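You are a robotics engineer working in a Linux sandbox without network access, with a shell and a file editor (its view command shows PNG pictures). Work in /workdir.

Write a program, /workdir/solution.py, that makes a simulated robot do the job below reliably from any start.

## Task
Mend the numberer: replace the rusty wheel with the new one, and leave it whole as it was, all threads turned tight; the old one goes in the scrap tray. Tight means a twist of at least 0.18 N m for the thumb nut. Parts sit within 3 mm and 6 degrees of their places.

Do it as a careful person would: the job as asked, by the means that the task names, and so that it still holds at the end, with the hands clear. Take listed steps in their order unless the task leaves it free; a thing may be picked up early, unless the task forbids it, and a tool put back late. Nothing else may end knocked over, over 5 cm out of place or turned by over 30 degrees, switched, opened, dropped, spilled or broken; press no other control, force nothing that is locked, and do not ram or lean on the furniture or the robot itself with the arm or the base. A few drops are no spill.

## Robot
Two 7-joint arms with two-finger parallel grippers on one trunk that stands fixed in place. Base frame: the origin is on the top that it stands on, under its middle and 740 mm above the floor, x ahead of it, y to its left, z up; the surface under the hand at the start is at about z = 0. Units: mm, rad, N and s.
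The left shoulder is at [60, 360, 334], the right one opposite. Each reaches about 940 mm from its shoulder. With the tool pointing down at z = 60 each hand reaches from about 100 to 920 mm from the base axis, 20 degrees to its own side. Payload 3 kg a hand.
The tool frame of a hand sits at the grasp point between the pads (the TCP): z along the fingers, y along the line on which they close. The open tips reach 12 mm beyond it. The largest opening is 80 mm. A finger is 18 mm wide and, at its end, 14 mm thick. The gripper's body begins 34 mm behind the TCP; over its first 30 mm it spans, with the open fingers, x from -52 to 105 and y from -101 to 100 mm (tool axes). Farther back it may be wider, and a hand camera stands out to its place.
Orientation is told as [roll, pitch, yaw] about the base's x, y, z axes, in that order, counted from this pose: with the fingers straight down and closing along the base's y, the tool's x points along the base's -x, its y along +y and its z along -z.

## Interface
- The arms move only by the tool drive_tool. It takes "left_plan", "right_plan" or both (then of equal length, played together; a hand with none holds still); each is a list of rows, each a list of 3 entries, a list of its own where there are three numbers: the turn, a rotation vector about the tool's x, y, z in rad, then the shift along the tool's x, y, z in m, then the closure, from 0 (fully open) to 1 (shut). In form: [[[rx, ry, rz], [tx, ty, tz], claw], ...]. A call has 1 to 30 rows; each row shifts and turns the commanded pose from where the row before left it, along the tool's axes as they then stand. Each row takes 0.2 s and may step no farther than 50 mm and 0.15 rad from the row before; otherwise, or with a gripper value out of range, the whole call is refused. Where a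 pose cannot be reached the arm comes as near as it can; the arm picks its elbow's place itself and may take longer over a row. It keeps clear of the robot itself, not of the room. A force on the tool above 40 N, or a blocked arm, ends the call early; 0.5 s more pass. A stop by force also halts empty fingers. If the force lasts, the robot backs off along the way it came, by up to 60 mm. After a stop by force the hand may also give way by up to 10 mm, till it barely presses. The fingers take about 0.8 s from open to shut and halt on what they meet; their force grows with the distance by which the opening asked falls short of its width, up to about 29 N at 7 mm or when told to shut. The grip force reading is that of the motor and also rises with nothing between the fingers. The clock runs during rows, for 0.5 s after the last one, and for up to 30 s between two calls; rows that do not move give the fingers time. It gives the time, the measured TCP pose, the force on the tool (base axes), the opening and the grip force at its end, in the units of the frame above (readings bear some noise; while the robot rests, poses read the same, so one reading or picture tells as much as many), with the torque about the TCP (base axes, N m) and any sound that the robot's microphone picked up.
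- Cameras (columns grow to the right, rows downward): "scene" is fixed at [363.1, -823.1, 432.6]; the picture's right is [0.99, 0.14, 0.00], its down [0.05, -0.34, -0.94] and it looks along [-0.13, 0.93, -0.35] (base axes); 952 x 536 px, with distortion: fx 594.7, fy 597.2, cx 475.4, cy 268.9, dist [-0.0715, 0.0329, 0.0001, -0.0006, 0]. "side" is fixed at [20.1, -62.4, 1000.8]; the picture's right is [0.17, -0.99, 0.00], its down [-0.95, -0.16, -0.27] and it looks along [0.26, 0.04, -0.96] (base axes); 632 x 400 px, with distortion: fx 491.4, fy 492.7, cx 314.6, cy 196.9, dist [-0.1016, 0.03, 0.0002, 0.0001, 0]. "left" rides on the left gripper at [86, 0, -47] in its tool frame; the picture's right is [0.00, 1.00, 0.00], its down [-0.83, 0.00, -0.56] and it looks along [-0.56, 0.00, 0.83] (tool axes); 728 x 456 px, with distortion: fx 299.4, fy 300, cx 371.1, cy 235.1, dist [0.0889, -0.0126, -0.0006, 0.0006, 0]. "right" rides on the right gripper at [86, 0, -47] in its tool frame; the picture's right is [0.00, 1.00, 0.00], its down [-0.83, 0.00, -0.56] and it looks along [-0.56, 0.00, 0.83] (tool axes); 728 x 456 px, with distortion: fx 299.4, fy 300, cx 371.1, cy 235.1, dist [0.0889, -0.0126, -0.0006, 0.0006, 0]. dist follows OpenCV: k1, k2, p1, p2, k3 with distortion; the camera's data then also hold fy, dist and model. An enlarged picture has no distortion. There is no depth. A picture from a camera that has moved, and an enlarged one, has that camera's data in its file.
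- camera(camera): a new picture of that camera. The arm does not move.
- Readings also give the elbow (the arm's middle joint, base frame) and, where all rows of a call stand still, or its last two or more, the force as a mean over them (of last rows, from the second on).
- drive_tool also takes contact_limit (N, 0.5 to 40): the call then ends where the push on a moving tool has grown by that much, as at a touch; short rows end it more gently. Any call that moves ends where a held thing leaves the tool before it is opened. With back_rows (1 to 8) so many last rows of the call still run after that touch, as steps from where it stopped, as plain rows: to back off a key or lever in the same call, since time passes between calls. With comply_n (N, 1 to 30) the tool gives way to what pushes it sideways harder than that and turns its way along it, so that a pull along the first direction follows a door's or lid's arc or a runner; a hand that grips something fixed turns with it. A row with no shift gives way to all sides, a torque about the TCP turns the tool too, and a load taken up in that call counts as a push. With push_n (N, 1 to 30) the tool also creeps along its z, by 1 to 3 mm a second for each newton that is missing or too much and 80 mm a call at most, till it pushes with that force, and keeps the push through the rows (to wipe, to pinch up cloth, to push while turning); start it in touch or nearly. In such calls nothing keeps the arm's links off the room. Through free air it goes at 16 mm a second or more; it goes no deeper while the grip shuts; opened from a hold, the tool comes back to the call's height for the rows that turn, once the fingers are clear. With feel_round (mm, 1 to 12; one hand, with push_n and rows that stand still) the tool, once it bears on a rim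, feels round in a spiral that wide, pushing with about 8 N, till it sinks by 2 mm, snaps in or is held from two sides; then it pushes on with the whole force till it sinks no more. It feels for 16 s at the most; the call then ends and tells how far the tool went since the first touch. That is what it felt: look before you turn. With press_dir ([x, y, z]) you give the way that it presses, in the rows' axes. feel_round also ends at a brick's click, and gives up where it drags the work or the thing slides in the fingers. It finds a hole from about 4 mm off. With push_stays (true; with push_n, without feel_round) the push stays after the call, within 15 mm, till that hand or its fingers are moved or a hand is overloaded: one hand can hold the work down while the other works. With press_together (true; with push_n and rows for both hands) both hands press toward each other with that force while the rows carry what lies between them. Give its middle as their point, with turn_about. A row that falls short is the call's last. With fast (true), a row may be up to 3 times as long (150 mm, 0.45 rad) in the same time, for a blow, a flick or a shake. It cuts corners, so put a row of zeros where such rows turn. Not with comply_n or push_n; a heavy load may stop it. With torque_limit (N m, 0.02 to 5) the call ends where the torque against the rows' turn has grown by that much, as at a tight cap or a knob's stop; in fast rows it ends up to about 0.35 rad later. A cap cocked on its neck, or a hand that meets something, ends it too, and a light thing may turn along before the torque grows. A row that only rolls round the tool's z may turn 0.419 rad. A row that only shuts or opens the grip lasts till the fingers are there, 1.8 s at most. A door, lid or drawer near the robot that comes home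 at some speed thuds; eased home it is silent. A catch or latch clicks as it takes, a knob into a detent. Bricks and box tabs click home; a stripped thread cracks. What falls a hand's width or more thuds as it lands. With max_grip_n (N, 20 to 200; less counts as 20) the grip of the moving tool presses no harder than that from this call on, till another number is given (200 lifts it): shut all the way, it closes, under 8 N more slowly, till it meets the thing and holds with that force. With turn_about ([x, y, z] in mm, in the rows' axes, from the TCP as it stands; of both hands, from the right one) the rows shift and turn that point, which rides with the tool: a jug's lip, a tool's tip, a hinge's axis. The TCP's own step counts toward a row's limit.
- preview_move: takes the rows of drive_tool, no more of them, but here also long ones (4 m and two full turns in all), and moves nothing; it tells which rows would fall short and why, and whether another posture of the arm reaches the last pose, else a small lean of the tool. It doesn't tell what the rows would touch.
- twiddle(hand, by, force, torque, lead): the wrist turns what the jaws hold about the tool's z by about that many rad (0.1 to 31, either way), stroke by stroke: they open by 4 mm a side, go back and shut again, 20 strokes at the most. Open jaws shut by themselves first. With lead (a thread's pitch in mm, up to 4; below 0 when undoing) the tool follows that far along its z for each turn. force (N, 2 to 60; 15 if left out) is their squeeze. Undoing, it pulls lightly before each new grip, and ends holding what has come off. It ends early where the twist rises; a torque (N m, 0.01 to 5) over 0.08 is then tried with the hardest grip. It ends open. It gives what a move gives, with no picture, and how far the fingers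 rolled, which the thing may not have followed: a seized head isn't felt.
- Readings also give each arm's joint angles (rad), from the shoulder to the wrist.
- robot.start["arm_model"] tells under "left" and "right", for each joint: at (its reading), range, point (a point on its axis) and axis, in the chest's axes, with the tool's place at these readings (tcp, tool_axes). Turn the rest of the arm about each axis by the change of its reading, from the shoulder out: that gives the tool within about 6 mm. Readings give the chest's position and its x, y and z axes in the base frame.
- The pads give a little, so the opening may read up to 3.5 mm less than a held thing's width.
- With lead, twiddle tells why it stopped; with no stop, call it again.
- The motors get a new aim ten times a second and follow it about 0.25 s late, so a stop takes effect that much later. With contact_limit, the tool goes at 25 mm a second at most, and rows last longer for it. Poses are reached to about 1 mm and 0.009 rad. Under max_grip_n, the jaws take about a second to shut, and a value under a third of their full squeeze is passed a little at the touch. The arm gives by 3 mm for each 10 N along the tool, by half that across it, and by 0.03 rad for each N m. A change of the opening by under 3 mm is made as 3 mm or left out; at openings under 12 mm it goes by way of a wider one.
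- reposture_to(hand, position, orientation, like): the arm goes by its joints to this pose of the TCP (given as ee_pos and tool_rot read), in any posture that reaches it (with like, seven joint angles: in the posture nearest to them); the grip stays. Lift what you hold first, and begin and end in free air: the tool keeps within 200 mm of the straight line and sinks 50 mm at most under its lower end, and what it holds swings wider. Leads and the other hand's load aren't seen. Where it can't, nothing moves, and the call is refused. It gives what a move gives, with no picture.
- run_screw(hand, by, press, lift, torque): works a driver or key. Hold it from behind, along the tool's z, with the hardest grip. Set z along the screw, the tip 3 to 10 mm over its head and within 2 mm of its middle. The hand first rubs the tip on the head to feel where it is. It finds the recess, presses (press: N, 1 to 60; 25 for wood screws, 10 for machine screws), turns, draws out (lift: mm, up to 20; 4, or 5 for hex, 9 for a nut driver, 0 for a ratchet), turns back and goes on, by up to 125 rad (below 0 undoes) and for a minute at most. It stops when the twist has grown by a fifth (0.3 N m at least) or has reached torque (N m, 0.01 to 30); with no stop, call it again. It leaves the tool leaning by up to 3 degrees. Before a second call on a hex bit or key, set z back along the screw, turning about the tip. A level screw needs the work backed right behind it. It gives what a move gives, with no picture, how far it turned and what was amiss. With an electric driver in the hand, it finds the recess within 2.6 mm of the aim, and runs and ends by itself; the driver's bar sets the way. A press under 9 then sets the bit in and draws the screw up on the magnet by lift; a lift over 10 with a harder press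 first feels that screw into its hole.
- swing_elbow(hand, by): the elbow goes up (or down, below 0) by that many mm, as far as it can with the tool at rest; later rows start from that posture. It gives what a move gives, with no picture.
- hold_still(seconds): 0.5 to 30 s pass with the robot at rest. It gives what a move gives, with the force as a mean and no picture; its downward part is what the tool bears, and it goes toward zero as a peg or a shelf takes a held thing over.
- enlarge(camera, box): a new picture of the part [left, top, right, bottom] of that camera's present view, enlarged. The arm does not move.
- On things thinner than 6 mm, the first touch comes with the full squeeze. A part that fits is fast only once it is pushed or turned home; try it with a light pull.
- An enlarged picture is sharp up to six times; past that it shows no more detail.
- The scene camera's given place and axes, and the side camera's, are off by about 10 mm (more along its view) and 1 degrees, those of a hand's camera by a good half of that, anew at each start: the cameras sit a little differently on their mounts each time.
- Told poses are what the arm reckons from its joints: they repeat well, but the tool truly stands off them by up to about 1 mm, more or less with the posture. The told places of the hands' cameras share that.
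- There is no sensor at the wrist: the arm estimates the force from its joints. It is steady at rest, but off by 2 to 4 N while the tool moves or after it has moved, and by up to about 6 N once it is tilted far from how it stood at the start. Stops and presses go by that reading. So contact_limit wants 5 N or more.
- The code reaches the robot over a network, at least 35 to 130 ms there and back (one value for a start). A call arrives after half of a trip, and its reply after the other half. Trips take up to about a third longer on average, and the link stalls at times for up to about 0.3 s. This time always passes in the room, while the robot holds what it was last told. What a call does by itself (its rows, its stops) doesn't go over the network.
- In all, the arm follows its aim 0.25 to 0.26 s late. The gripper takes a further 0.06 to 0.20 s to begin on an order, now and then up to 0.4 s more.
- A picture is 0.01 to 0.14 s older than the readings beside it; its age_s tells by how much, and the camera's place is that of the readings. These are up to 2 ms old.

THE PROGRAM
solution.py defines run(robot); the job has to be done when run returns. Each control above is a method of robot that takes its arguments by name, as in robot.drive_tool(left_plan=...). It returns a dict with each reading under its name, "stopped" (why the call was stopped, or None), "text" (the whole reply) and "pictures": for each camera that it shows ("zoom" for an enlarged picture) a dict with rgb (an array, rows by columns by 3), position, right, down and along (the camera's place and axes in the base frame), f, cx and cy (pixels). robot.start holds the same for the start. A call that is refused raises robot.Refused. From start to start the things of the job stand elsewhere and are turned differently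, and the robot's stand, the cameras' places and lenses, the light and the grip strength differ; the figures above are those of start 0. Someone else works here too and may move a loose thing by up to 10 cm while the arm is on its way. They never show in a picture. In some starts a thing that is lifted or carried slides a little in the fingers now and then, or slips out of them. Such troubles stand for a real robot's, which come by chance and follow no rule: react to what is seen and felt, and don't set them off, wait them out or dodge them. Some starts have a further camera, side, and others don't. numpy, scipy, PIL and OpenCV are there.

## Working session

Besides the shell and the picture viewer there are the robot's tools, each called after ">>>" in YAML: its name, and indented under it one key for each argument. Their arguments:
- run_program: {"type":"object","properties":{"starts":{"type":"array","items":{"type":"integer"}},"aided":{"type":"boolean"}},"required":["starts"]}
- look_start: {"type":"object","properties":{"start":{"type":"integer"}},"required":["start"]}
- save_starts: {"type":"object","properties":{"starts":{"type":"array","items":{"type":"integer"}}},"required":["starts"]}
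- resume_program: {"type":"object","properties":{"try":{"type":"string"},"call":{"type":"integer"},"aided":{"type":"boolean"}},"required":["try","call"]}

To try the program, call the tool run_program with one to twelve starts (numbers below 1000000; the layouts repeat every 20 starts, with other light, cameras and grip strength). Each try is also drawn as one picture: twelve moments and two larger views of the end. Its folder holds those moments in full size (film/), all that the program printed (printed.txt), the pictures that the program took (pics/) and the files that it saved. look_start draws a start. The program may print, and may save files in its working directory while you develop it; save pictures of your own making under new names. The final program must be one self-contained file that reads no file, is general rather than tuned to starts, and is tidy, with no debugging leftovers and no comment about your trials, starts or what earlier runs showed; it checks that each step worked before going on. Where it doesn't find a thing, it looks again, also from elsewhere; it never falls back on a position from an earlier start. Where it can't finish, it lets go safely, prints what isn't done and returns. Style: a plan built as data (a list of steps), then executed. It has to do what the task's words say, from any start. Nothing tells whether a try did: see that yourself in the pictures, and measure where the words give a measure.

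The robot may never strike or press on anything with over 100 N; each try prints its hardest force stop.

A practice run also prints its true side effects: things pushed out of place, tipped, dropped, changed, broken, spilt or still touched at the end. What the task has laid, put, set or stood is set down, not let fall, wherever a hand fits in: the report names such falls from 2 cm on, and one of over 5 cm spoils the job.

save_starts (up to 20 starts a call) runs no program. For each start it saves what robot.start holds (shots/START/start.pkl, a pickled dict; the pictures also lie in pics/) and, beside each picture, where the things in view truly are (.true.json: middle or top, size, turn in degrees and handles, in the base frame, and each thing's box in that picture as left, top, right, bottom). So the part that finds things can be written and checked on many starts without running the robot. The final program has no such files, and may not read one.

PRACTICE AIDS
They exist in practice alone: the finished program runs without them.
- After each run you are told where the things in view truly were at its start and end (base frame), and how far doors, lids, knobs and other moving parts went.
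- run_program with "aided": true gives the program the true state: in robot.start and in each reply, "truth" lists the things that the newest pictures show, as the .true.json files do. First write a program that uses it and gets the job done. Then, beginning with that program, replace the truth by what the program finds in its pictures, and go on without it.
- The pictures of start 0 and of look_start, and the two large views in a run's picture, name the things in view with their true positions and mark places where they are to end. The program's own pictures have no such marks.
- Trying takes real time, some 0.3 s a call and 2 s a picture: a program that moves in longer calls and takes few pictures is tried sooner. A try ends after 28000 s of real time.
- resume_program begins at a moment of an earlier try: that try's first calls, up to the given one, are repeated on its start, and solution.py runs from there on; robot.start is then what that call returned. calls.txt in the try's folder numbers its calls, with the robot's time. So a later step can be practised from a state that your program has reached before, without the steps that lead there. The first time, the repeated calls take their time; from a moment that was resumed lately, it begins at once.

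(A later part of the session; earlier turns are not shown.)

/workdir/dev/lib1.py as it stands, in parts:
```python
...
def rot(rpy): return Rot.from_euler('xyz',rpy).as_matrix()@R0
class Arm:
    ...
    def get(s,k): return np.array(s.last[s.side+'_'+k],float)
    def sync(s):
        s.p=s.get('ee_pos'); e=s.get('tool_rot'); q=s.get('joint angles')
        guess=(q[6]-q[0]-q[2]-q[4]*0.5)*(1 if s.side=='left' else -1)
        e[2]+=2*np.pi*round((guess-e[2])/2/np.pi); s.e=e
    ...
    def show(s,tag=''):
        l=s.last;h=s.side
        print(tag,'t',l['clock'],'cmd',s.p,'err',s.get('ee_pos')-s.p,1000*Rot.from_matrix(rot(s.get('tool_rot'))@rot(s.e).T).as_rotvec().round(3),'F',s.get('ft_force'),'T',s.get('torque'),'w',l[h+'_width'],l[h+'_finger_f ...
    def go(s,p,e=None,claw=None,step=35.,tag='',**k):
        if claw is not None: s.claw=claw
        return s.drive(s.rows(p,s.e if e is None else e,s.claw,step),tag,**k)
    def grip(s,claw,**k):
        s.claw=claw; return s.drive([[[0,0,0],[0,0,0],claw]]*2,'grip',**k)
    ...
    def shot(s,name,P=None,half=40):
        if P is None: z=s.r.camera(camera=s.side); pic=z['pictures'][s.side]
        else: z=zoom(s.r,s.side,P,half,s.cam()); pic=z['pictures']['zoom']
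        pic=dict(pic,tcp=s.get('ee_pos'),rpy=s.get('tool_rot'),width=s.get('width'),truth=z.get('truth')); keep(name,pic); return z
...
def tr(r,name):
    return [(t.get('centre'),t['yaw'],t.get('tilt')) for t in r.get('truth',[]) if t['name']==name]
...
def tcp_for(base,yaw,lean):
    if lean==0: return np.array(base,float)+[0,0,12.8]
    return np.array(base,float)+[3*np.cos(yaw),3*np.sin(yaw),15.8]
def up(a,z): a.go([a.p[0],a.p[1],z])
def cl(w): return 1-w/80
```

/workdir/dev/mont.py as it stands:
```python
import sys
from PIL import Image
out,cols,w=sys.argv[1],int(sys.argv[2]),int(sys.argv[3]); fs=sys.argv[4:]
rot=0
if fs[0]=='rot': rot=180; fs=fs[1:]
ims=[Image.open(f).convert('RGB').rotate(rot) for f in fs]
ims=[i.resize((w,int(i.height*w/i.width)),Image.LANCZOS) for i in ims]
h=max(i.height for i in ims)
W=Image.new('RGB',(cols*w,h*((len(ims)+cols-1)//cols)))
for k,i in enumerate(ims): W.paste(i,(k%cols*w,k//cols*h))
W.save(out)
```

```bash
cd /workdir; R=runs/007_start0; cut -c1-330 $R/printed.txt | sed 's/ q \[[^]]*\]//' | head -62
```

```text
 t 2.6 cmd [ 380. -450.  480.] err [-1.1 -0.6  0.4] [ 2. -5. -2.] F [ 0.4 -0.5 -0.2] T [0.24 0.23 0.01] w 80.0 0.1  
 t 5.0 cmd [350.   0. 400.] err [-1.2  0.3 -0.6] [4. 0. 0.] F [0.4 0.2 0.9] T [-0.09 -0.06  0.04] w 80.0 0.0  
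 t 8.8 cmd [285. -75. 160.] err [-1.3  0.7 -0.3] [-2.  3. -4.] F [0.8 1.6 2.1] T [-0.25  0.    0.14] w 44.0 0.1  
 t 10.0 cmd [285. -75. 117.] err [-0.8  0.3  0.4] [-4.  3. -0.] F [2.  2.  2.1] T [-0.47  0.28 -0.08] w 44.0 0.0  
['clock: 75.5', 'left_ee_pos: [284.6, -75.0, 121.0]', 'left_tool_rot: [-0.01, 0.0, 0.62]', 'left_ft_force: [0.6, 2.2, 1.9]', 'left_mean force: [0.61, 2.21, 1.9]', 'left_torque: [-0.33, 0.08, -0.02]', 'left_width: 44.8', 'left_finger_force: 0.1', 'left_joint angles: [0.892, 0.211, 0.192, 2.442, -0.091, 0.483, 1.778]', 'left_elbow
 t 75.5 cmd [284.6 -75.  121. ] err [0. 0. 0.] [0. 0. 0.] F [0.6 2.2 1.9] T [-0.33  0.08 -0.02] w 44.8 0.1  
['clock: 148.8', 'left_ee_pos: [284.4, -75.5, 123.3]', 'left_tool_rot: [-0.002, -0.004, 0.625]', 'left_ft_force: [-0.2, -0.1, 1.8]', 'left_mean force: [0.02, 0.04, 1.88]', 'left_torque: [-0.15, -0.03, -0.01]', 'left_width: 44.4', 'left_finger_force: 0.0', 'left_joint angles: [0.855, 0.208, 0.229, 2.436, -0.105, 0.503, 1.796]', '
 t 148.8 cmd [284.4 -75.5 123.3] err [0. 0. 0.] [0. 0. 0.] F [-0.2 -0.1  1.8] T [-0.15 -0.03 -0.01] w 44.4 0.0  
['clock: 193.1', 'left_ee_pos: [285.5, -74.9, 130.4]', 'left_tool_rot: [0.003, -0.005, 0.627]', 'left_ft_force: [-0.9, 2.5, 1.9]', 'left_torque: [-0.39, -0.22, -0.07]', 'left_width: 28.4', 'left_finger_force: 17.5', 'left_joint angles: [0.843, 0.192, 0.241, 2.433, -0.101, 0.529, 1.794]', 'left_elbow: [138.1, 243.1, 629.1]', 'fin
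 t 193.1 cmd [285.5 -74.9 130.4] err [0. 0. 0.] [0. 0. 0.] F [-0.9  2.5  1.9] T [-0.39 -0.22 -0.07] w 28.4 17.5 it has come off its thread and is still held 
 t 194.3 cmd [285.5 -74.9 150. ] err [-0.1  0.3 -0.1] [0. 0. 0.] F [ 1.   1.  -0.4] T [-0.25  0.13  0.04] w 28.0 28.3  
 t 197.6 cmd [285. -75. 150.] err [ 0.1  0.2 -0.5] [-1. -3.  3.] F [ 1.3  0.8 -0.4] T [-0.05  0.13 -0.03] w 28.0 28.6  
 t 199.3 cmd [400.  40. 150.] err [ 0.7  0.4 -0.4] [-2.  3.  5.] F [0.1 1.2 1.8] T [-0.18 -0.09  0.13] w 28.0 28.4  
 t 200.7 cmd [400.  40.  22.] err [0.7 0.7 0.1] [-3.  1.  4.] F [-0.2  1.7  1.6] T [-0.26 -0.08  0.1 ] w 28.0 29.1  
down t 202.1 cmd [400.   40.   15.5] err [0.7 0.9 1.4] [-1.  2.  4.] F [-0.8  1.2  3.8] T [-0.12 -0.14  0.1 ] w 28.0 28.7 stopped in row 3 (left hand): the force on the tool changed by as much as was asked; the commanded pose now lies on the row's line, as far along as the tool got 
grip t 203.2 cmd [400.7  40.9  16.9] err [ 0.   0.  -0.1] [0. 0. 0.] F [-0.6  1.1  3.3] T [-0.13 -0.15  0.1 ] w 44.0 0.1  
 t 204.4 cmd [400.7  40.9  90. ] err [-0.8  0.  -0.4] [0. 0. 1.] F [ 0.5 -0.5  1.1] T [-0.06  0.02  0.17] w 44.0 0.0  
[([401.0, 41.0, 9.0], -41.0, 0)]
 t 205.6 cmd [400.7  40.9 150. ] err [-0.9 -0.7 -0.1] [-2. -1.  0.] F [-0.8  1.9  1. ] T [-0.13 -0.13 -0.03] w 44.0 0.0  
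 t 207.8 cmd [306. -75. 150.] err [-0.6 -0.5 -0.5] [ 7. -5.  0.] F [-0.3 -0.1  0.5] T [ 0.06 -0.04  0.09] w 44.0 0.0  
 t 209.3 cmd [306. -75. 104.] err [-0.9 -0.6  0.1] [ 5. -3. -5.] F [-0.4  2.1  2.9] T [-0.4  -0.09 -0.12] w 44.0 0.0  
grip t 210.5 cmd [306. -75. 104.] err [-1.  -0.6 -0.2] [ 5. -5. -4.] F [-0.4  2.5  3. ] T [-0.44 -0.11 -0.1 ] w 29.6 29.3  
 t 212.2 cmd [306. -75. 128.] err [-0.8 -0.5 -0.6] [ 5. -3. -4.] F [ 1.4  1.1 -1.6] T [-0.3   0.24 -0.01] w 29.6 29.1  
 t 213.0 cmd [306. -75. 150.] err [-1.1 -0.6 -0.5] [ 5. -3. -4.] F [ 1.2  1.6 -0.6] T [-0.3   0.1  -0.05] w 29.6 29.3  
 t 215.1 cmd [ 380. -250.  150.] err [-1.6 -1.  -1.2] [ 2. -3. -3.] F [-0.2  2.7  0.6] T [-0.45 -0.11  0.09] w 29.6 29.4  
 t 216.5 cmd [ 380. -250.   18.] err [-1.7 -1.8  0.3] [-0. -3. -3.] F [0.6 1.  0.5] T [-0.2   0.16  0.11] w 29.6 29.2  
down t 218.1 cmd [ 380.  -250.    11.5] err [-1.7 -1.1  1.4] [ 2. -5. -3.] F [0.6 0.5 2.4] T [-0.14 -0.05 -0.02] w 29.6 29.5 stopped in row 3 (left hand): the force on the tool changed by as much as was asked; the commanded pose now lies on the row's line, as far along as the tool go
grip t 219.3 cmd [ 378.3 -251.1   12.9] err [0. 0. 0.] [0. 0. 0.] F [0.7 0.3 2.3] T [-0.17  0.   -0.04] w 43.6 0.1  
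 t 220.5 cmd [ 378.3 -251.1   90. ] err [0.5 1.  0. ] [0. 0. 0.] F [1.  0.6 0.9] T [-0.21  0.29  0.01] w 43.6 0.0  
[([379.0, -251.0, 5.0], -90.0, 0)]
 t 221.6 cmd [ 378.3 -251.1  150. ] err [-0.3  1.1  0. ] [0. 0. 0.] F [-1.4  1.8  0.6] T [-0.32 -0.07 -0.19] w 43.6 0.0  
 t 225.3 cmd [285. -75. 150.] err [1.3 0.8 0.4] [3. 2. 0.] F [0.7 0.6 1.7] T [-0.19  0.26  0.09] w 57.6 0.1  
 t 227.0 cmd [285.  -75.  100.8] err [0.5 0.9 2.3] [ 2. -5. -0.] F [-1.9  4.2  8.5] T [-0.21 -0.39  0.34] w 57.6 0.0  
 t 228.1 cmd [285.  -75.   90.8] err [ 0.7  0.6 12.1] [-1. -9.  2.] F [-0.8  1.5  2.3] T [-0.19 -0.03  0.18] w 57.6 0.1 stopped in row 2 (left hand): the force on the tool changed by as much as was asked; the commanded pose now lies on the row's line, as far along as the tool got 
grip t 229.6 cmd [285.7 -74.4 102.9] err [-0.6  0.4  0.5] [-2. 12. -4.] F [-1.4  1.9  2.9] T [-0.21 -0.02  0.13] w 7.2 28.9  
 t 231.1 cmd [285.  -75.  127.8] err [  0.1   1.  -24.4] [-1. 10. -4.] F [-0.2  0.4  1.2] T [-0.06 -0.01  0.11] w 7.2 29.4 stopped in row 4 (left hand): the force on the tool passed its limit at 50 N (the readings are from after the stop); the commanded pose is now the measured one 
 t 232.0 cmd [285.1 -74.  150. ] err [  0.    0.  -46.6] [-0.  0.  2.] F [-0.2  0.9  0.6] T [-0.44  0.03  0.16] w 7.2 28.6 stopped in row 2 (left hand): the force on the tool passed its limit at 47 N (the readings are from after the stop); the commanded pose is now the measured one 
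 t 233.1 cmd [ 290.  -260.   103.4] err [ -5.  185.9   0. ] [ 2. -1.  0.] F [-0.5  2.6  1. ] T [-0.49 -0.06  0.11] w 7.2 29.0 stopped in row 2 (left hand): the force on the tool passed its limit at 40 N (the readings are from after the stop); the commanded pose is now the measured on
 t 233.9 cmd [ 290.  -260.    17.8] err [ -5.  185.8  85.5] [ 2. -1.  2.] F [-0.9  2.5  0.6] T [-0.37 -0.13  0.09] w 7.2 29.1 stopped in row 2 (left hand): the force on the tool passed its limit at 40 N (the readings are from after the stop); the commanded pose is now the measured on
down t 234.9 cmd [ 290.  -260.    11.3] err [ -5.  185.8  92. ] [0. 0. 0.] F [-0.2  0.2  0.2] T [-0.06 -0.53  0.27] w 7.2 28.9 stopped in row 2 (left hand): the force on the tool changed by as much as was asked; the commanded pose now lies on the row's line, as far along as the tool 
grip t 236.5 cmd [285.  -74.2 103.3] err [0. 0. 0.] [0. 0. 0.] F [-0.5  1.4  0.2] T [-0.25 -0.19  0.1 ] w 58.4 0.0  
 t 237.3 cmd [285.  -74.2  90. ] err [ 0.3 -0.6 11.7] [ -8. -36.   8.] F [-6.8 12.3 28.7] T [-0.33 -1.28  0.29] w 57.2 0.0  
[([285.0, -75.0, 36.0], -90.0, 0), ([285.0, -75.0, 48.0], -90.0, 0), ([285.0, 45.0, 6.0], 158.0, 0), ([285.0, -75.0, 72.0], -90.0, 0), ([285.0, -75.0, 84.0], -90.0, 0)]
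 t 238.5 cmd [285.  -74.2 150. ] err [-0.6 -0.1 -0.8] [-3.  1. -0.] F [0.6 0.7 0.4] T [-0.18 -0.01 -0.22] w 58.4 0.0  
 t 240.3 cmd [283.24 -77.43 150.  ] err [ 0.86  0.03 -0.1 ] [-0.  0.  3.] F [-0.8  2.   0.7] T [-0.19 -0.43 -0.36] w 58.4 0.0  
 t 242.2 cmd [283.24 -77.43  91.8 ] err [-0.34  0.43 -0.1 ] [-0.  0.  3.] F [0.6 1.5 1.5] T [-0.02 -0.07 -0.15] w 58.4 0.1  
 t 243.2 cmd [283.24 -77.43  81.8 ] err [-0.04  0.23 -0.5 ] [-1. -1.  4.] F [0.1 2.6 1.9] T [-0.01 -0.13 -0.06] w 58.4 0.1  
grip t 245.0 cmd [283.24 -77.43  81.8 ] err [-0.04  0.13 -0.3 ] [-1. -1.  4.] F [0.2 2.7 2. ] T [ 0.   -0.11 -0.05] w 44.8 29.4  
 t 247.3 cmd [283.24 -77.43 130.8 ] err [ 0.36  0.53 -0.3 ] [-0.  0.  3.] F [ 0.1  1.4 -1.1] T [ 0.07 -0.12 -0.17] w 44.8 29.2  
 t 248.1 cmd [283.24 -77.43 150.  ] err [0.66 0.63 0.  ] [-2.  1.  5.] F [ 0.3  1.3 -2.3] T [-0.09 -0.17 -0.1 ] w 44.8 29.3  
 t 250.0 cmd [188.24  77.57 150.  ] err [0.86 0.13 0.4 ] [-3. -0.  4.] F [-0.3  0.6 -0.8] T [-0.03 -0.3  -0.33] w 44.8 29.2  
 t 251.4 cmd [188.24  77.57  20.8 ] err [-0.64  0.93 -0.1 ] [-1. -1.  4.] F [ 1.7  3.3 -1.3] T [-0.33  0.01 -0.36] w 44.8 29.0  
down t 252.6 cmd [188.24  77.57  14.3 ] err [-0.14 -0.17  1.3 ] [-1. -1.  4.] F [1.3 3.  1.6] T [-0.33  0.07 -0.19] w 44.8 28.3  
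grip t 253.8 cmd [188.24  77.57  14.3 ] err [0.56 0.23 1.1 ] [-0.  0.  3.] F [1.  3.3 2.3] T [-0.36  0.   -0.25] w 57.6 0.2  
 t 255.0 cmd [188.24  77.57  90.  ] err [0.26 0.83 0.1 ] [-2.  1.  0.] F [-0.2  2.5  2.1] T [-0.1  -0.01 -0.25] w 57.6 0.1  
[([285.0, -75.0, 36.0], -90.0, 0), ([285.0, -75.0, 48.0], -90.0, 0), ([285.0, 45.0, 6.0], 158.0, 0), ([190.0, 80.0, 6.0], -90.0, 0), ([190.0, 80.0, 18.0], -90.0, 0)]
 t 256.1 cmd [188.24  77.57 150.  ] err [0.16 0.23 0.4 ] [ 0.  1. -2.] F [0.9 0.4 0.9] T [ 0.02 -0.25 -0.18] w 57.6 0.0  
 t 257.9 cmd [283.24 -77.43 150.  ] err [ 0.96  0.73 -0.3 ] [5. 3. 2.] F [-0.7  2.2  1.3] T [-0.16 -0.35 -0.22] w 57.6 0.1  
 t 260.2 cmd [283.24 -77.43  79.8 ] err [ 0.66 -0.27  0.2 ] [ 2.  1. -1.] F [0.  0.2 1.6] T [ 0.08 -0.02 -0.14] w 57.6 0.1  
 t 261.3 cmd [283.24 -77.43  69.8 ] err [-0.34 -0.37  0.4 ] [ 2.  1. -1.] F [-0.9  0.6  3.6] T [-0.08 -0.13 -0.22] w 57.6 0.1  
grip t 263.3 cmd [283.24 -77.43  69.8 ] err [ 0.16 -0.27  0.  ] [ 3.  1. -2.] F [-1.2  0.4  3.6] T [-0.14 -0.16 -0.16] w 44.4 29.4  
 t 265.7 cmd [283.24 -77.43 130.8 ] err [ 0.26 -0.27  0.4 ] [ 1.  2. -1.] F [1.1 2.4 0.7] T [-0.21 -0.07 -0.12] w 44.4 29.1  
```

```bash
cd /workdir; R=runs/007_start0; python3 dev/mont.py dev/m.png 3 600 $R/nut_in.png $R/thumb*park.png $R/br_g.png $R/w0_at.png $R/w0_g.png $R/w0_sc.png $R/w1_g.png $R/w1_sc.png $R/w2_pre.png $R/w2_g.png $R/w2_sc.png $R/w2_in.png
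```

```text
(no output)
```

View /workdir/dev/m.png

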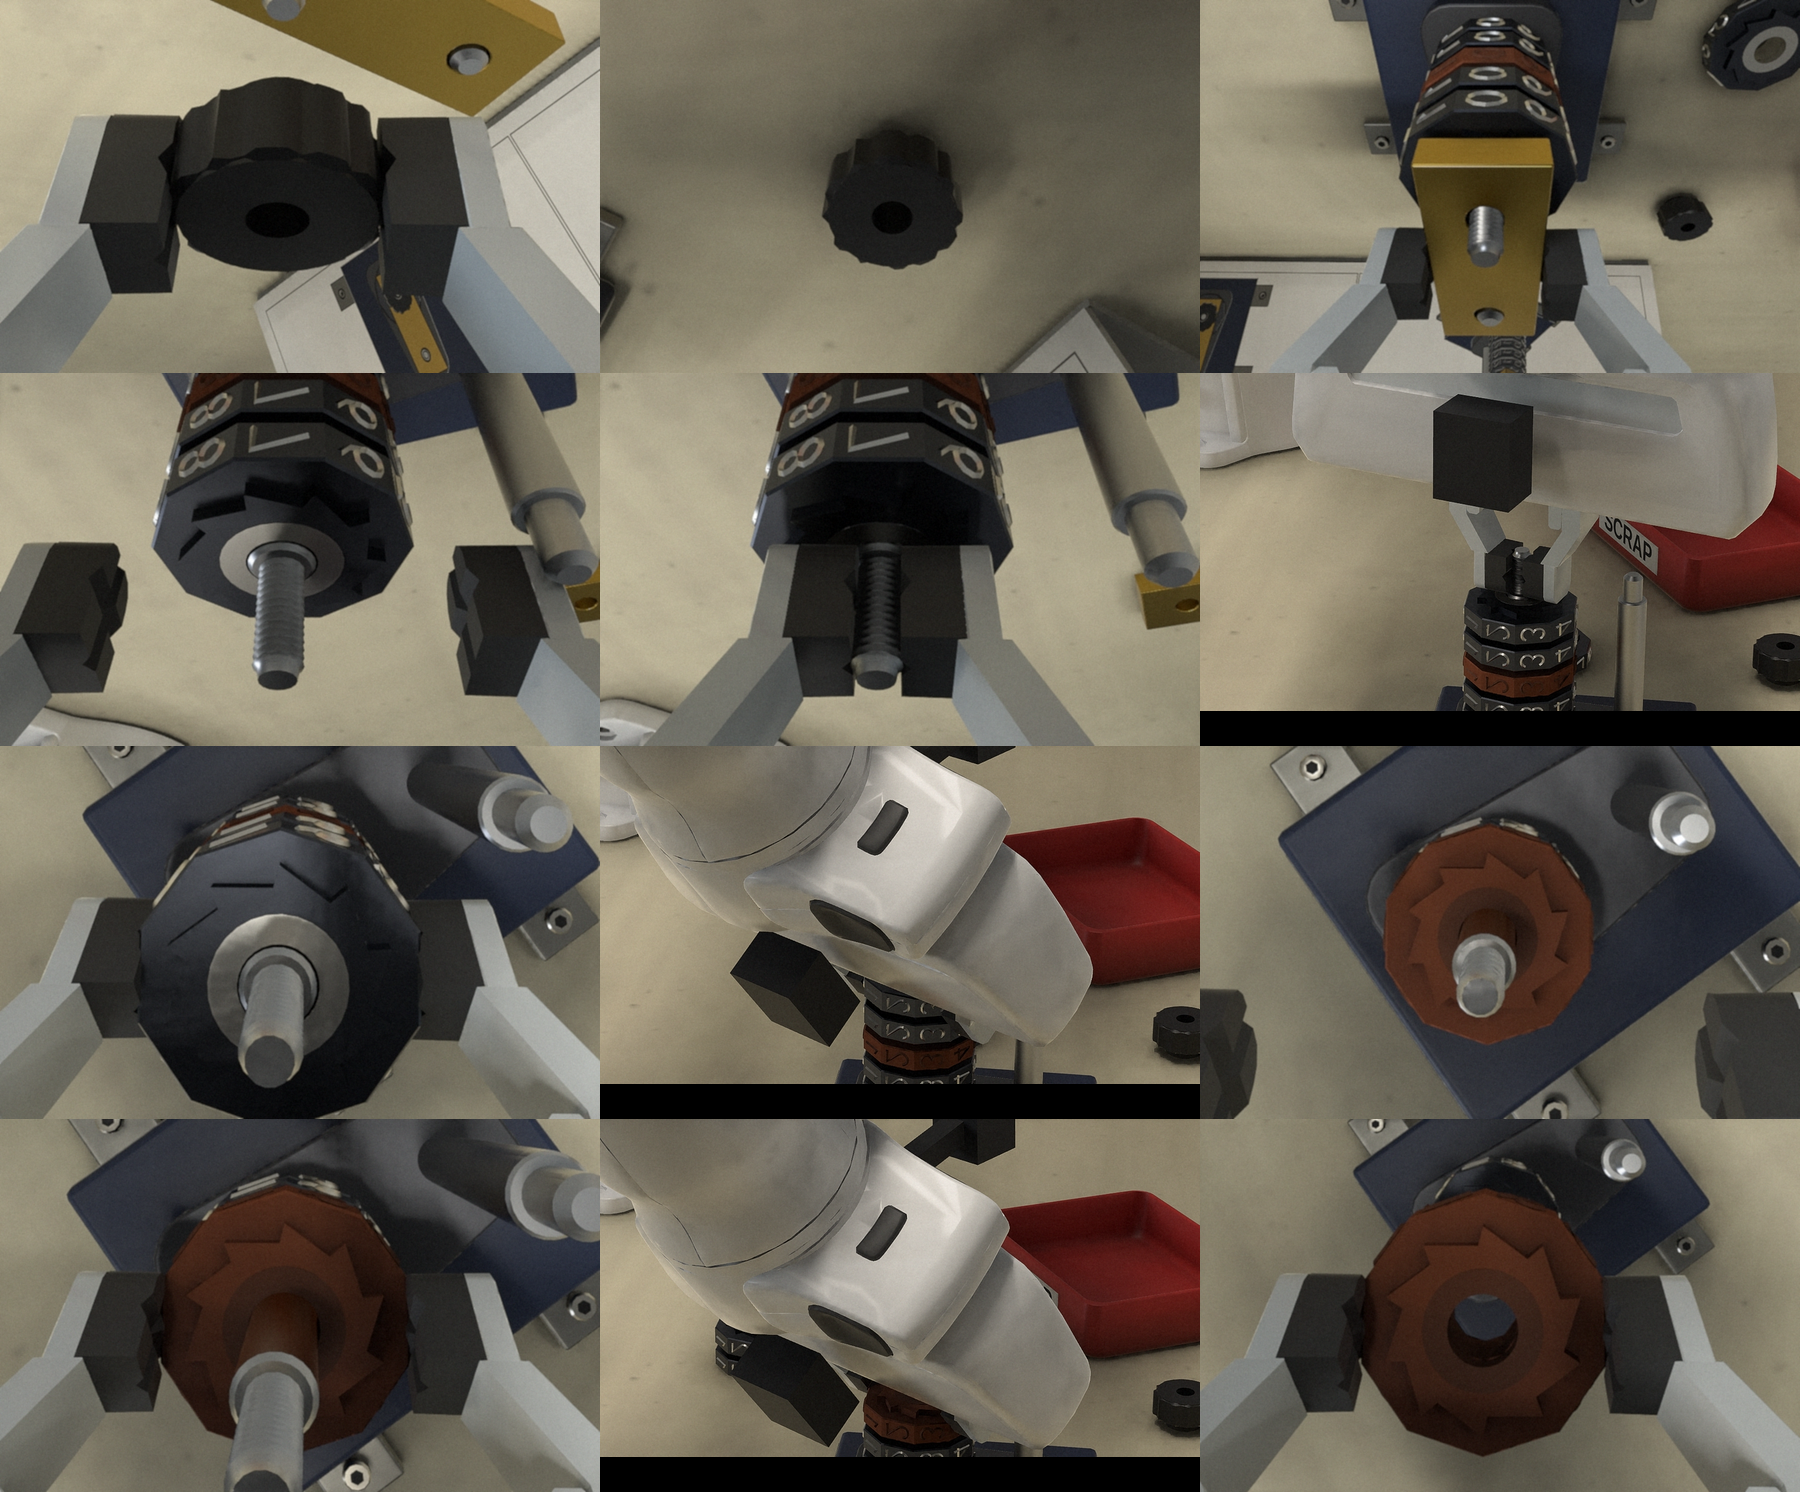

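```bash
cd /workdir; tail -3 runs/007_start0/calls.txt; cat >> dev/lib1.py <<'E'
def exact(a,p,e=None,tol=.45,**k):
    p=np.array(p,float); a.go(p,e,**k)
    for i in range(3):
        d=a.get('ee_pos')-p
        if np.linalg.norm(d)<tol: break
        a.p=p+d*.8; a.go(p,tag='fix')
E
sed -i "s/,'q',s.get('joint angles'),l\['stopped'\] or ''/,(l['stopped'] or '')[:70]/" dev/lib1.py
cat dev/lib1.py > solution.py; cat >> solution.py <<'E'
def run(robot):
    a=Arm(robot,'left'); S=np.array([285,-75,0.]); yaw,lean=-2.199,.66
    g=tcp_for(S+[0,0,54],yaw,lean); a.p=np.array([g[0],g[1],150]); a.e=np.array([0,lean,yaw])
    for d in ([0,0],[1,0],[0,1],[-1.5,0],[0,-1.5],[2,0],[-2.8,0],[0,2.8],[0,-3.5]):
        print('--- offset',d)
        q=g+[d[0],d[1],0]
        exact(a,[q[0],q[1],131])
        r=a.go(q+[0,0,-1.5],step=5,contact_limit=12,tag='ins')
        print('   bottom z',a.get('ee_pos')[2]-15.8,'xy',(a.get('ee_pos')-g)[:2],tr(r,'rusty wheel'))
        a.go([a.p[0],a.p[1],131],step=8)
    a.shot('in_after',a.p,32)
E
```

```text
78 266.5 s drive_tool
79 266.6 s enlarge
80 266.8 s enlarge
```

>>> resume_program:
  try: "runs/007_start0"
  call: 79
  aided: true

```text
start 0: the program ran to its end; ended at 326 s after 47 calls; force stops 4, the hardest at 50 N; side effects: head wheel rusty is still touched; picture: runs/008_start0/film.png
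truly, at the start (base frame, mm): wheel middle [285.0, -75.0, 36.0], turned -90.0 degrees; wheel middle [285.0, -75.0, 48.0], turned -90.0 degrees; wheel middle [285.0, 45.0, 6.0], turned 158.0 degrees; wheel middle [285.0, -75.0, 72.0], turned -90.0 degrees; wheel middle [285.0, -75.0, 84.0], turned -90.0 degrees; brass bridge middle [306.0, -75.0, 96.0], turned -90.0 degrees; thumb nut middle [285.0, -75.0, 108.0], turned -90.0 degrees; rusty wheel middle [285.0, -75.0, 60.0], turned -90.0 degrees; scrap tray top [368.0, 188.0, 4.0], turned -61.0 degrees; numberer leaflet middle [553.0, -175.0, 133.0], turned -91.0 degrees; scrap tray middle [368.0, 188.0, 16.0], turned -61.0 degrees
truly, at the end (base frame, mm): wheel middle [285.0, -75.0, 36.0], turned -90.0 degrees; wheel middle [285.0, -75.0, 48.0], turned -90.0 degrees; wheel middle [285.0, 45.0, 6.0], turned 158.0 degrees; wheel middle [190.0, 80.0, 6.0], turned -90.0 degrees; wheel middle [190.0, 80.0, 18.0], turned -90.0 degrees; brass bridge middle [379.0, -251.0, 5.0], turned -90.0 degrees; thumb nut middle [401.0, 41.0, 9.0], turned -41.0 degrees; rusty wheel middle [285.0, -78.0, 121.0], turned -90.0 degrees; scrap tray top [368.0, 188.0, 4.0], turned -61.0 degrees; numberer leaflet middle [553.0, -175.0, 133.0], turned -91.0 degrees; scrap tray middle [368.0, 188.0, 16.0], turned -61.0 degrees
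 0)]
 t 308.4 cmd [285.8 -78.1 131. ] err [0.3 1.4 0.3] [ 0. -0.  1.] F [-0.1  1.9 -1.1] T [-0.14 -0.32 -0.24] w 44.4 28.8  
--- offset [-2.8, 0]
 t 309.2 cmd [280.44 -77.43 131.  ] err [ 0.56  0.53 -0.2 ] [ 2. -1. -0.] F [ 0.9  2.  -0.7] T [-0.12 -0.12  0.  ] w 44.4 28.6  
fix t 310.0 cmd [280.44 -77.43 131.  ] err [-0.44  0.73  0.6 ] [0. 0. 0.] F [ 0.5  1.7 -0.9] T [ 0.02 -0.03  0.05] w 44.4 29.0  
fix t 310.8 cmd [280.44 -77.43 131.  ] err [-0.34 -0.07 -0.1 ] [ 2. -1. -0.] F [ 0.8  1.4 -0.5] T [ 0.08 -0.04  0.08] w 44.4 29.2  
ins t 312.8 cmd [280.44 -77.43  68.3 ] err [ 0.16 -0.47 38.5 ] [-1. -1. -2.] F [0.1 1.9 2. ] T [-0.14 -0.18 -0.33] w 44.4 29.0 stopped in row 7 (left hand): the force on the tool changed by as much 
   bottom z 91.0 xy [-2.64 -0.47] [([282.0, -76.0, 97.0], -90.0, 0)]
 t 314.2 cmd [280.6 -77.9 131. ] err [ 0.2  0.7 -0.5] [1. 1. 2.] F [-0.8  1.2  0. ] T [-0.13 -0.18 -0.27] w 44.4 28.5  
--- offset [0, 2.8]
 t 315.0 cmd [283.24 -74.63 131.  ] err [ 0.16  0.83 -0.5 ] [3. 0. 2.] F [0.8 1.2 1.1] T [-0.28  0.02 -0.25] w 44.4 29.1  
fix t 315.8 cmd [283.24 -74.63 131.  ] err [-0.74 -0.57  0.3 ] [1. 1. 2.] F [0.8 1.8 0.2] T [-0.34 -0.04 -0.22] w 44.4 28.7  
fix t 316.6 cmd [283.24 -74.63 131.  ] err [ 0.36 -0.27 -0.1 ] [3. 0. 2.] F [0.8 1.2 0.3] T [-0.24  0.08 -0.28] w 44.4 29.3  
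fix t 317.4 cmd [283.24 -74.63 131.  ] err [ 0.26 -0.27  0.  ] [3. 0. 2.] F [0.8 1.3 0.3] T [-0.24  0.07 -0.28] w 44.4 29.2  
ins t 319.4 cmd [283.24 -74.63  68.3 ] err [-0.24  0.03 38.3 ] [1. 1. 2.] F [-0.7  0.7  2.1] T [-0.2  -0.01 -0.09] w 44.4 29.1 stopped in row 7 (left hand): the force on the tool changed by as much 
   bottom z 90.8 xy [-0.24  2.83] [([285.0, -72.0, 97.0], -90.0, 0)]
 t 320.8 cmd [283.  -74.6 131. ] err [0.6 0.6 0. ] [ 2. -1. -0.] F [ 0.1  1.3 -0.7] T [-0.04 -0.07 -0.14] w 44.4 29.1  
--- offset [0, -3.5]
 t 321.6 cmd [283.24 -80.93 131.  ] err [-0.24  0.13 -0.6 ] [ 2. -1. -0.] F [0.9 0.4 0.3] T [-0.08  0.09 -0.05] w 44.4 29.6  
fix t 322.4 cmd [283.24 -80.93 131.  ] err [-0.04  0.33  0.2 ] [0. 0. 0.] F [ 0.5  0.5 -0.3] T [-0.09  0.06 -0.09] w 44.4 28.5  
ins t 324.4 cmd [283.24 -80.93  68.3 ] err [ 0.36  0.93 38.4 ] [ 2. -1. -0.] F [-1.3  1.7  2.2] T [-0.33 -0.08 -0.14] w 44.4 29.0 stopped in row 7 (left hand): the force on the tool changed by as much 
   bottom z 90.9 xy [ 0.36 -2.57] [([285.0, -78.0, 97.0], -90.0, 0)]
 t 325.9 cmd [283.6 -80.  131. ] err [-0.2 -0.1 -0.3] [-2.  1.  0.] F [0.7 1.3 0.1] T [-0.03  0.12 -0.11] w 44.4 29.0
```

```bash
cd /workdir; grep -v "^fix\|^ t " runs/008_start0/printed.txt | cut -c1-230; grep -c fix runs/008_start0/printed.txt; head -12 runs/008_start0/printed.txt | cut -c1-150
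```

```text
--- offset [0, 0]
ins t 273.0 cmd [283.24 -77.43  68.3 ] err [-0.44 -0.47  1.7 ] [ 3.  1. -2.] F [0.4 3.4 7.3] T [-0.07 -0.2   0.  ] w 44.4 28.9  
   bottom z 54.2 xy [-0.44 -0.47] [([285.0, -75.0, 60.0], -90.0, 0)]
--- offset [1, 0]
ins t 280.0 cmd [284.24 -77.43  68.3 ] err [-0.54 -0.17  1.5 ] [ 2.  1. -2.] F [-1.1  2.3  6.4] T [-0.03 -0.21 -0.22] w 44.4 28.8  
   bottom z 54.0 xy [ 0.46 -0.17] [([285.0, -75.0, 60.0], -90.0, 0)]
--- offset [0, 1]
ins t 287.0 cmd [283.24 -76.43  68.3 ] err [-0.14 -0.67  1.5 ] [ 2.  1. -2.] F [0.4 3.  5.9] T [-0.09 -0.02 -0.13] w 44.4 29.0  
   bottom z 54.0 xy [-0.14  0.33] [([284.0, -75.0, 60.0], -90.0, 0)]
--- offset [-1.5, 0]
ins t 294.5 cmd [281.74 -77.43  68.3 ] err [-0.74 -0.27 38.4 ] [ 4. -3.  2.] F [0.9 1.  0.9] T [-0.05  0.09 -0.1 ] w 44.4 28.7 stopped in row 7 (left hand): the force on the tool changed by as much 
   bottom z 90.9 xy [-2.24 -0.27] [([283.0, -76.0, 97.0], -90.0, 0)]
--- offset [0, -1.5]
ins t 300.4 cmd [283.24 -78.93  68.3 ] err [-0.44 -1.07 38.3 ] [-2.  9. -3.] F [-0.4  0.5  2.2] T [-0.06 -0.08 -0.12] w 44.4 29.2 stopped in row 7 (left hand): the force on the tool changed by as much 
   bottom z 90.8 xy [-0.44 -2.57] [([285.0, -78.0, 97.0], -90.0, 0)]
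--- offset [2, 0]
ins t 307.0 cmd [285.24 -77.43  68.3 ] err [ 0.56 -0.67 38.4 ] [0. 0. 0.] F [-0.8  0.3  2.1] T [-0.02 -0.1  -0.12] w 44.4 28.9 stopped in row 7 (left hand): the force on the tool changed by as much 
   bottom z 90.9 xy [ 2.56 -0.67] [([287.0, -76.0, 97.0], -90.0, 0)]
--- offset [-2.8, 0]
ins t 312.8 cmd [280.44 -77.43  68.3 ] err [ 0.16 -0.47 38.5 ] [-1. -1. -2.] F [0.1 1.9 2. ] T [-0.14 -0.18 -0.33] w 44.4 29.0 stopped in row 7 (left hand): the force on the tool changed by as much 
   bottom z 91.0 xy [-2.64 -0.47] [([282.0, -76.0, 97.0], -90.0, 0)]
--- offset [0, 2.8]
ins t 319.4 cmd [283.24 -74.63  68.3 ] err [-0.24  0.03 38.3 ] [1. 1. 2.] F [-0.7  0.7  2.1] T [-0.2  -0.01 -0.09] w 44.4 29.1 stopped in row 7 (left hand): the force on the tool changed by as much 
   bottom z 90.8 xy [-0.24  2.83] [([285.0, -72.0, 97.0], -90.0, 0)]
--- offset [0, -3.5]
ins t 324.4 cmd [283.24 -80.93  68.3 ] err [ 0.36  0.93 38.4 ] [ 2. -1. -0.] F [-1.3  1.7  2.2] T [-0.33 -0.08 -0.14] w 44.4 29.0 stopped in row 7 (left hand): the force on the tool changed by as much 
   bottom z 90.9 xy [ 0.36 -2.57] [([285.0, -78.0, 97.0], -90.0, 0)]
19
--- offset [0, 0]
 t 267.4 cmd [283.24 -77.43 131.  ] err [ 0.46 -0.17  0.8 ] [ 2. -1. -3.] F [0.1 1.  0.1] T [-0.22 -0.17 -0.33] w 44.4 29.2  
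fix t 268.2 cmd [283.24 -77.43 131.  ] err [-0.54 -0.07  0.2 ] [ 3.  1. -2.] F [0.4 1.3 0.3] T [-0.19 -0.12 -0.36] w 44.4 29.2  
fix t 269.0 cmd [283.24 -77.43 131.  ] err [ 0.86  0.33 -0.7 ] [ 3.  1. -2.] F [0.3 1.5 0.3] T [-0.13 -0.09 -0.3 ] w 44.4 28.7  
fix t 269.9 cmd [283.24 -77.43 131.  ] err [-0.14  0.13  0.3 ] [ 3.  1. -2.] F [-0.5  0.9  0.6] T [-0.1  -0.21 -0.29] w 44.4 28.8  
ins t 273.0 cmd [283.24 -77.43  68.3 ] err [-0.44 -0.47  1.7 ] [ 3.  1. -2.] F [0.4 3.4 7.3] T [-0.07 -0.2   0.  ] w 44.4 28.9  
   bottom z 54.2 xy [-0.44 -0.47] [([285.0, -75.0, 60.0], -90.0, 0)]
 t 275.2 cmd [283.24 -77.43 131.  ] err [-0.54 -0.77  0.2 ] [ 1.  2. -2.] F [ 0.2  2.6 -0.3] T [-0.15 -0.15 -0.28] w 44.4 29.0  
--- offset [1, 0]
 t 276.0 cmd [284.24 -77.43 131.  ] err [-0.44 -0.47 -0.6 ] [ 2.  1. -2.] F [ 0.1  1.9 -0.1] T [-0.06 -0.19 -0.27] w 44.4 28.5  
fix t 276.8 cmd [284.24 -77.43 131.  ] err [-0.14 -0.27  0.1 ] [ 2.  1. -2.] F [-0.3  1.8 -0.4] T [-0.1  -0.24 -0.29] w 44.4 28.7  
ins t 280.0 cmd [284.24 -77.43  68.3 ] err [-0.54 -0.17  1.5 ] [ 2.  1. -2.] F [-1.1  2.3  6.4] T [-0.03 -0.21 -0.22] w 44.4 28.8  
```

```bash
cd /workdir; cat >> dev/lib1.py <<'E'
def feel(a,w,n=8,rows=2,**k):
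    d=rot(a.e).T@[0,0,-1.]; t=a.last['clock']
    r=a.last=a.r.drive_tool(**{a.side+'_plan':[[[0,0,0],[0,0,0],a.claw]]*rows},push_n=n,feel_round=w,press_dir=d.tolist(),**k)
    a.show('feel %.1fs'%(r['clock']-t)); print('    ',r['stopped'],[l for l in r['text'].split('\n') if not l.startswith(('left_','right','chest','clock'))]); a.sync(); return r
E
cat dev/lib1.py > solution.py; cat >> solution.py <<'E'
def run(robot):
    a=Arm(robot,'left'); S=np.array([285,-75,0.]); yaw,lean=-2.199,.66
    g=tcp_for(S+[0,0,54],yaw,lean); a.p=np.array([g[0],g[1],150]); a.e=np.array([0,lean,yaw])
    for d,w in (([-2,0],3),([0,-2],3),([2,0],4),([0,2.5],4),([1.2,1.2],2)):
        print('--- offset',d)
        q=g+[d[0],d[1],0]
        a.go([q[0],q[1],131],[0,lean,yaw])
        r=a.go(q+[0,0,-1.5],step=5,contact_limit=8,tag='ins')
        print('   bottom z',a.get('ee_pos')[2]-15.8,'xy',(a.get('ee_pos')-g)[:2],tr(r,'rusty wheel'))
        if r['stopped']:
            r=feel(a,w); print('   bottom z',a.get('ee_pos')[2]-15.8,'xy',(a.get('ee_pos')-g)[:2],tr(r,'rusty wheel'))
        a.go([a.p[0],a.p[1],131],step=8)
    a.shot('in_after',a.p,32)
    # leave the rusty wheel on the spindle, put the pair back, then test the bridge
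    a.go([g[0],g[1],131],[0,lean,yaw]); r=a.go(g+[0,0,-1.5],step=5,contact_limit=8,tag='ins')
    if a.get('ee_pos')[2]>75: feel(a,3)
    a.grip(cl(58)); up(a,150)
    p=tcp_for([190,80,0],yaw,lean); a.go([p[0],p[1],150]); a.go(p+[0,0,10]); a.go(p,step=5); a.grip(1.); up(a,150)
    a.go([g[0],g[1],150]); a.go([g[0],g[1],131]); r=a.go(g+[0,0,12-1.5],step=5,contact_limit=8,tag='ins2')
    if a.get('ee_pos')[2]>87: feel(a,3)
    a.grip(cl(58)); up(a,150)
    a.go([379,-251,150],[0,0,0],claw=cl(44)); a.go([379,-251,23]); a.go([379,-251,13],step=5); a.grip(1.); up(a,150); a.go(S+[21,0,150]); print(tr(a.shot('br_in',a.p,50),'brass bridge'))
E
```

```text
(no output)
```

>>> resume_program:
  try: "runs/007_start0"
  call: 79
  aided: true

```text
start 0: the program ran to its end; ended at 372 s after 42 calls; force stops 0; side effects: head bridge is still touched; picture: runs/009_start0/film.png
truly, at the start (base frame, mm): wheel middle [285.0, -75.0, 36.0], turned -90.0 degrees; wheel middle [285.0, -75.0, 48.0], turned -90.0 degrees; wheel middle [285.0, 45.0, 6.0], turned 158.0 degrees; wheel middle [285.0, -75.0, 72.0], turned -90.0 degrees; wheel middle [285.0, -75.0, 84.0], turned -90.0 degrees; brass bridge middle [306.0, -75.0, 96.0], turned -90.0 degrees; thumb nut middle [285.0, -75.0, 108.0], turned -90.0 degrees; rusty wheel middle [285.0, -75.0, 60.0], turned -90.0 degrees; scrap tray top [368.0, 188.0, 4.0], turned -61.0 degrees; numberer leaflet middle [553.0, -175.0, 133.0], turned -91.0 degrees; scrap tray middle [368.0, 188.0, 16.0], turned -61.0 degrees
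truly, at the end (base frame, mm): wheel middle [285.0, -75.0, 36.0], turned -90.0 degrees; wheel middle [285.0, -75.0, 48.0], turned -90.0 degrees; wheel middle [285.0, 45.0, 6.0], turned 158.0 degrees; wheel middle [285.0, -75.0, 72.0], turned -90.0 degrees; wheel middle [285.0, -75.0, 84.0], turned -90.0 degrees; brass bridge middle [306.0, -75.0, 142.0], turned -90.0 degrees; thumb nut middle [401.0, 41.0, 9.0], turned -41.0 degrees; rusty wheel middle [285.0, -76.0, 60.0], turned -90.0 degrees; scrap tray top [368.0, 188.0, 4.0], turned -61.0 degrees; numberer leaflet middle [553.0, -175.0, 133.0], turned -91.0 degrees; scrap tray middle [368.0, 188.0, 16.0], turned -61.0 degrees
9 0.5 0.3] T [-0.09 -0.09 -0.18] w 44.4 29.2  
ins t 343.3 cmd [283.24 -77.43  68.3 ] err [-0.24 -0.27  1.5 ] [-1. -4. -3.] F [0.1 1.8 4. ] T [-0.19  0.1  -0.08] w 44.4 28.7 stopped in row 13 (left hand): the force on the tool changed by as muc 
grip t 344.5 cmd [283.  -77.7  69.8] err [ 0.   0.1 -0.1] [0. 0. 0.] F [0.3 2.1 3.7] T [-0.22  0.1  -0.07] w 58.4 0.0  
 t 345.7 cmd [283.  -77.7 150. ] err [0.2 0.  0.5] [-2.  1. -0.] F [ 0.4  1.6 -0.1] T [-0.25 -0.21 -0.22] w 58.4 0.1  
 t 347.5 cmd [188.24  77.57 150.  ] err [ 0.16 -0.47  1.  ] [-2. -3. -2.] F [1.1 0.5 2.2] T [-0.24  0.07 -0.08] w 58.4 0.0  
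 t 349.0 cmd [188.24  77.57  25.8 ] err [-0.54 -0.17  0.4 ] [1. 0. 1.] F [-0.8  1.3  1.7] T [-0.23 -0.08 -0.28] w 58.4 0.1  
 t 350.0 cmd [188.24  77.57  15.8 ] err [-1.24 -1.17  0.4 ] [0. 0. 0.] F [0.  1.  1.7] T [ 0.   -0.18 -0.04] w 58.4 0.1  
grip t 351.2 cmd [188.24  77.57  15.8 ] err [-1.24 -1.07  0.5 ] [0. 0. 0.] F [0.1 1.2 1.9] T [ 0.01 -0.18 -0.02] w 44.8 28.7  
 t 352.6 cmd [188.24  77.57 150.  ] err [-0.74 -0.47  0.4 ] [1. 1. 1.] F [-0.7  2.7 -2.2] T [-0.08 -0.24 -0.4 ] w 44.8 28.6  
 t 354.4 cmd [283.24 -77.43 150.  ] err [ 0.46 -0.77  0.1 ] [2. 5. 4.] F [-1.4  0.3 -1.8] T [ 0.05 -0.41 -0.27] w 44.8 29.0  
 t 355.2 cmd [283.24 -77.43 131.  ] err [-0.54 -1.07  0.3 ] [1. 2. 2.] F [ 0.9  0.8 -1. ] T [-0.13 -0.18  0.02] w 44.8 28.5  
ins2 t 358.0 cmd [283.24 -77.43  80.3 ] err [-0.44 -0.97  2.  ] [0. 1. 2.] F [-1.   2.3  2.7] T [ 0.04 -0.17 -0.18] w 44.8 28.9  
grip t 359.6 cmd [283.24 -77.43  80.3 ] err [-0.54 -0.77  2.1 ] [1. 4. 3.] F [-0.8  1.   0.5] T [ 0.03 -0.17 -0.14] w 57.6 0.2  
 t 360.6 cmd [283.24 -77.43 150.  ] err [ 0.16 -0.47  0.8 ] [-1.  6.  1.] F [-0.1  3.  -0.4] T [-0.05 -0.23 -0.16] w 57.6 0.1  
 t 364.8 cmd [ 379. -251.  150.] err [ 0.3 -0.4  0.3] [-0.  7.  5.] F [0.5 2.9 0.9] T [-0.37 -0.09  0.01] w 43.6 0.0  
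 t 366.2 cmd [ 379. -251.   23.] err [ 0.5 -1.3 -0.1] [-2.  7.  3.] F [1.  1.5 1.8] T [-0.5   0.24  0.08] w 43.6 0.0  
 t 367.2 cmd [ 379. -251.   13.] err [ 0.  -0.1 -0.1] [-2.  5.  2.] F [1.3 1.8 1.6] T [-0.21  0.1   0.08] w 43.6 0.0  
grip t 368.6 cmd [ 379. -251.   13.] err [ 0.  -0.2  0. ] [-2.  5.  2.] F [1.5 1.3 1.6] T [-0.21  0.15  0.08] w 29.6 28.9  
 t 370.2 cmd [ 379. -251.  150.] err [ 0.6 -0.6 -1.2] [3. 3. 2.] F [0.  1.2 1.1] T [-0.19  0.06  0.04] w 29.6 29.1  
 t 372.0 cmd [306. -75. 150.] err [-0.2 -0.1 -0.1] [2. 2. 4.] F [-0.5 -1.   0.1] T [ 0.   -0.11 -0.12] w 29.6 28.9  
[([306.0, -75.0, 142.0], -90.0, 0)]
```

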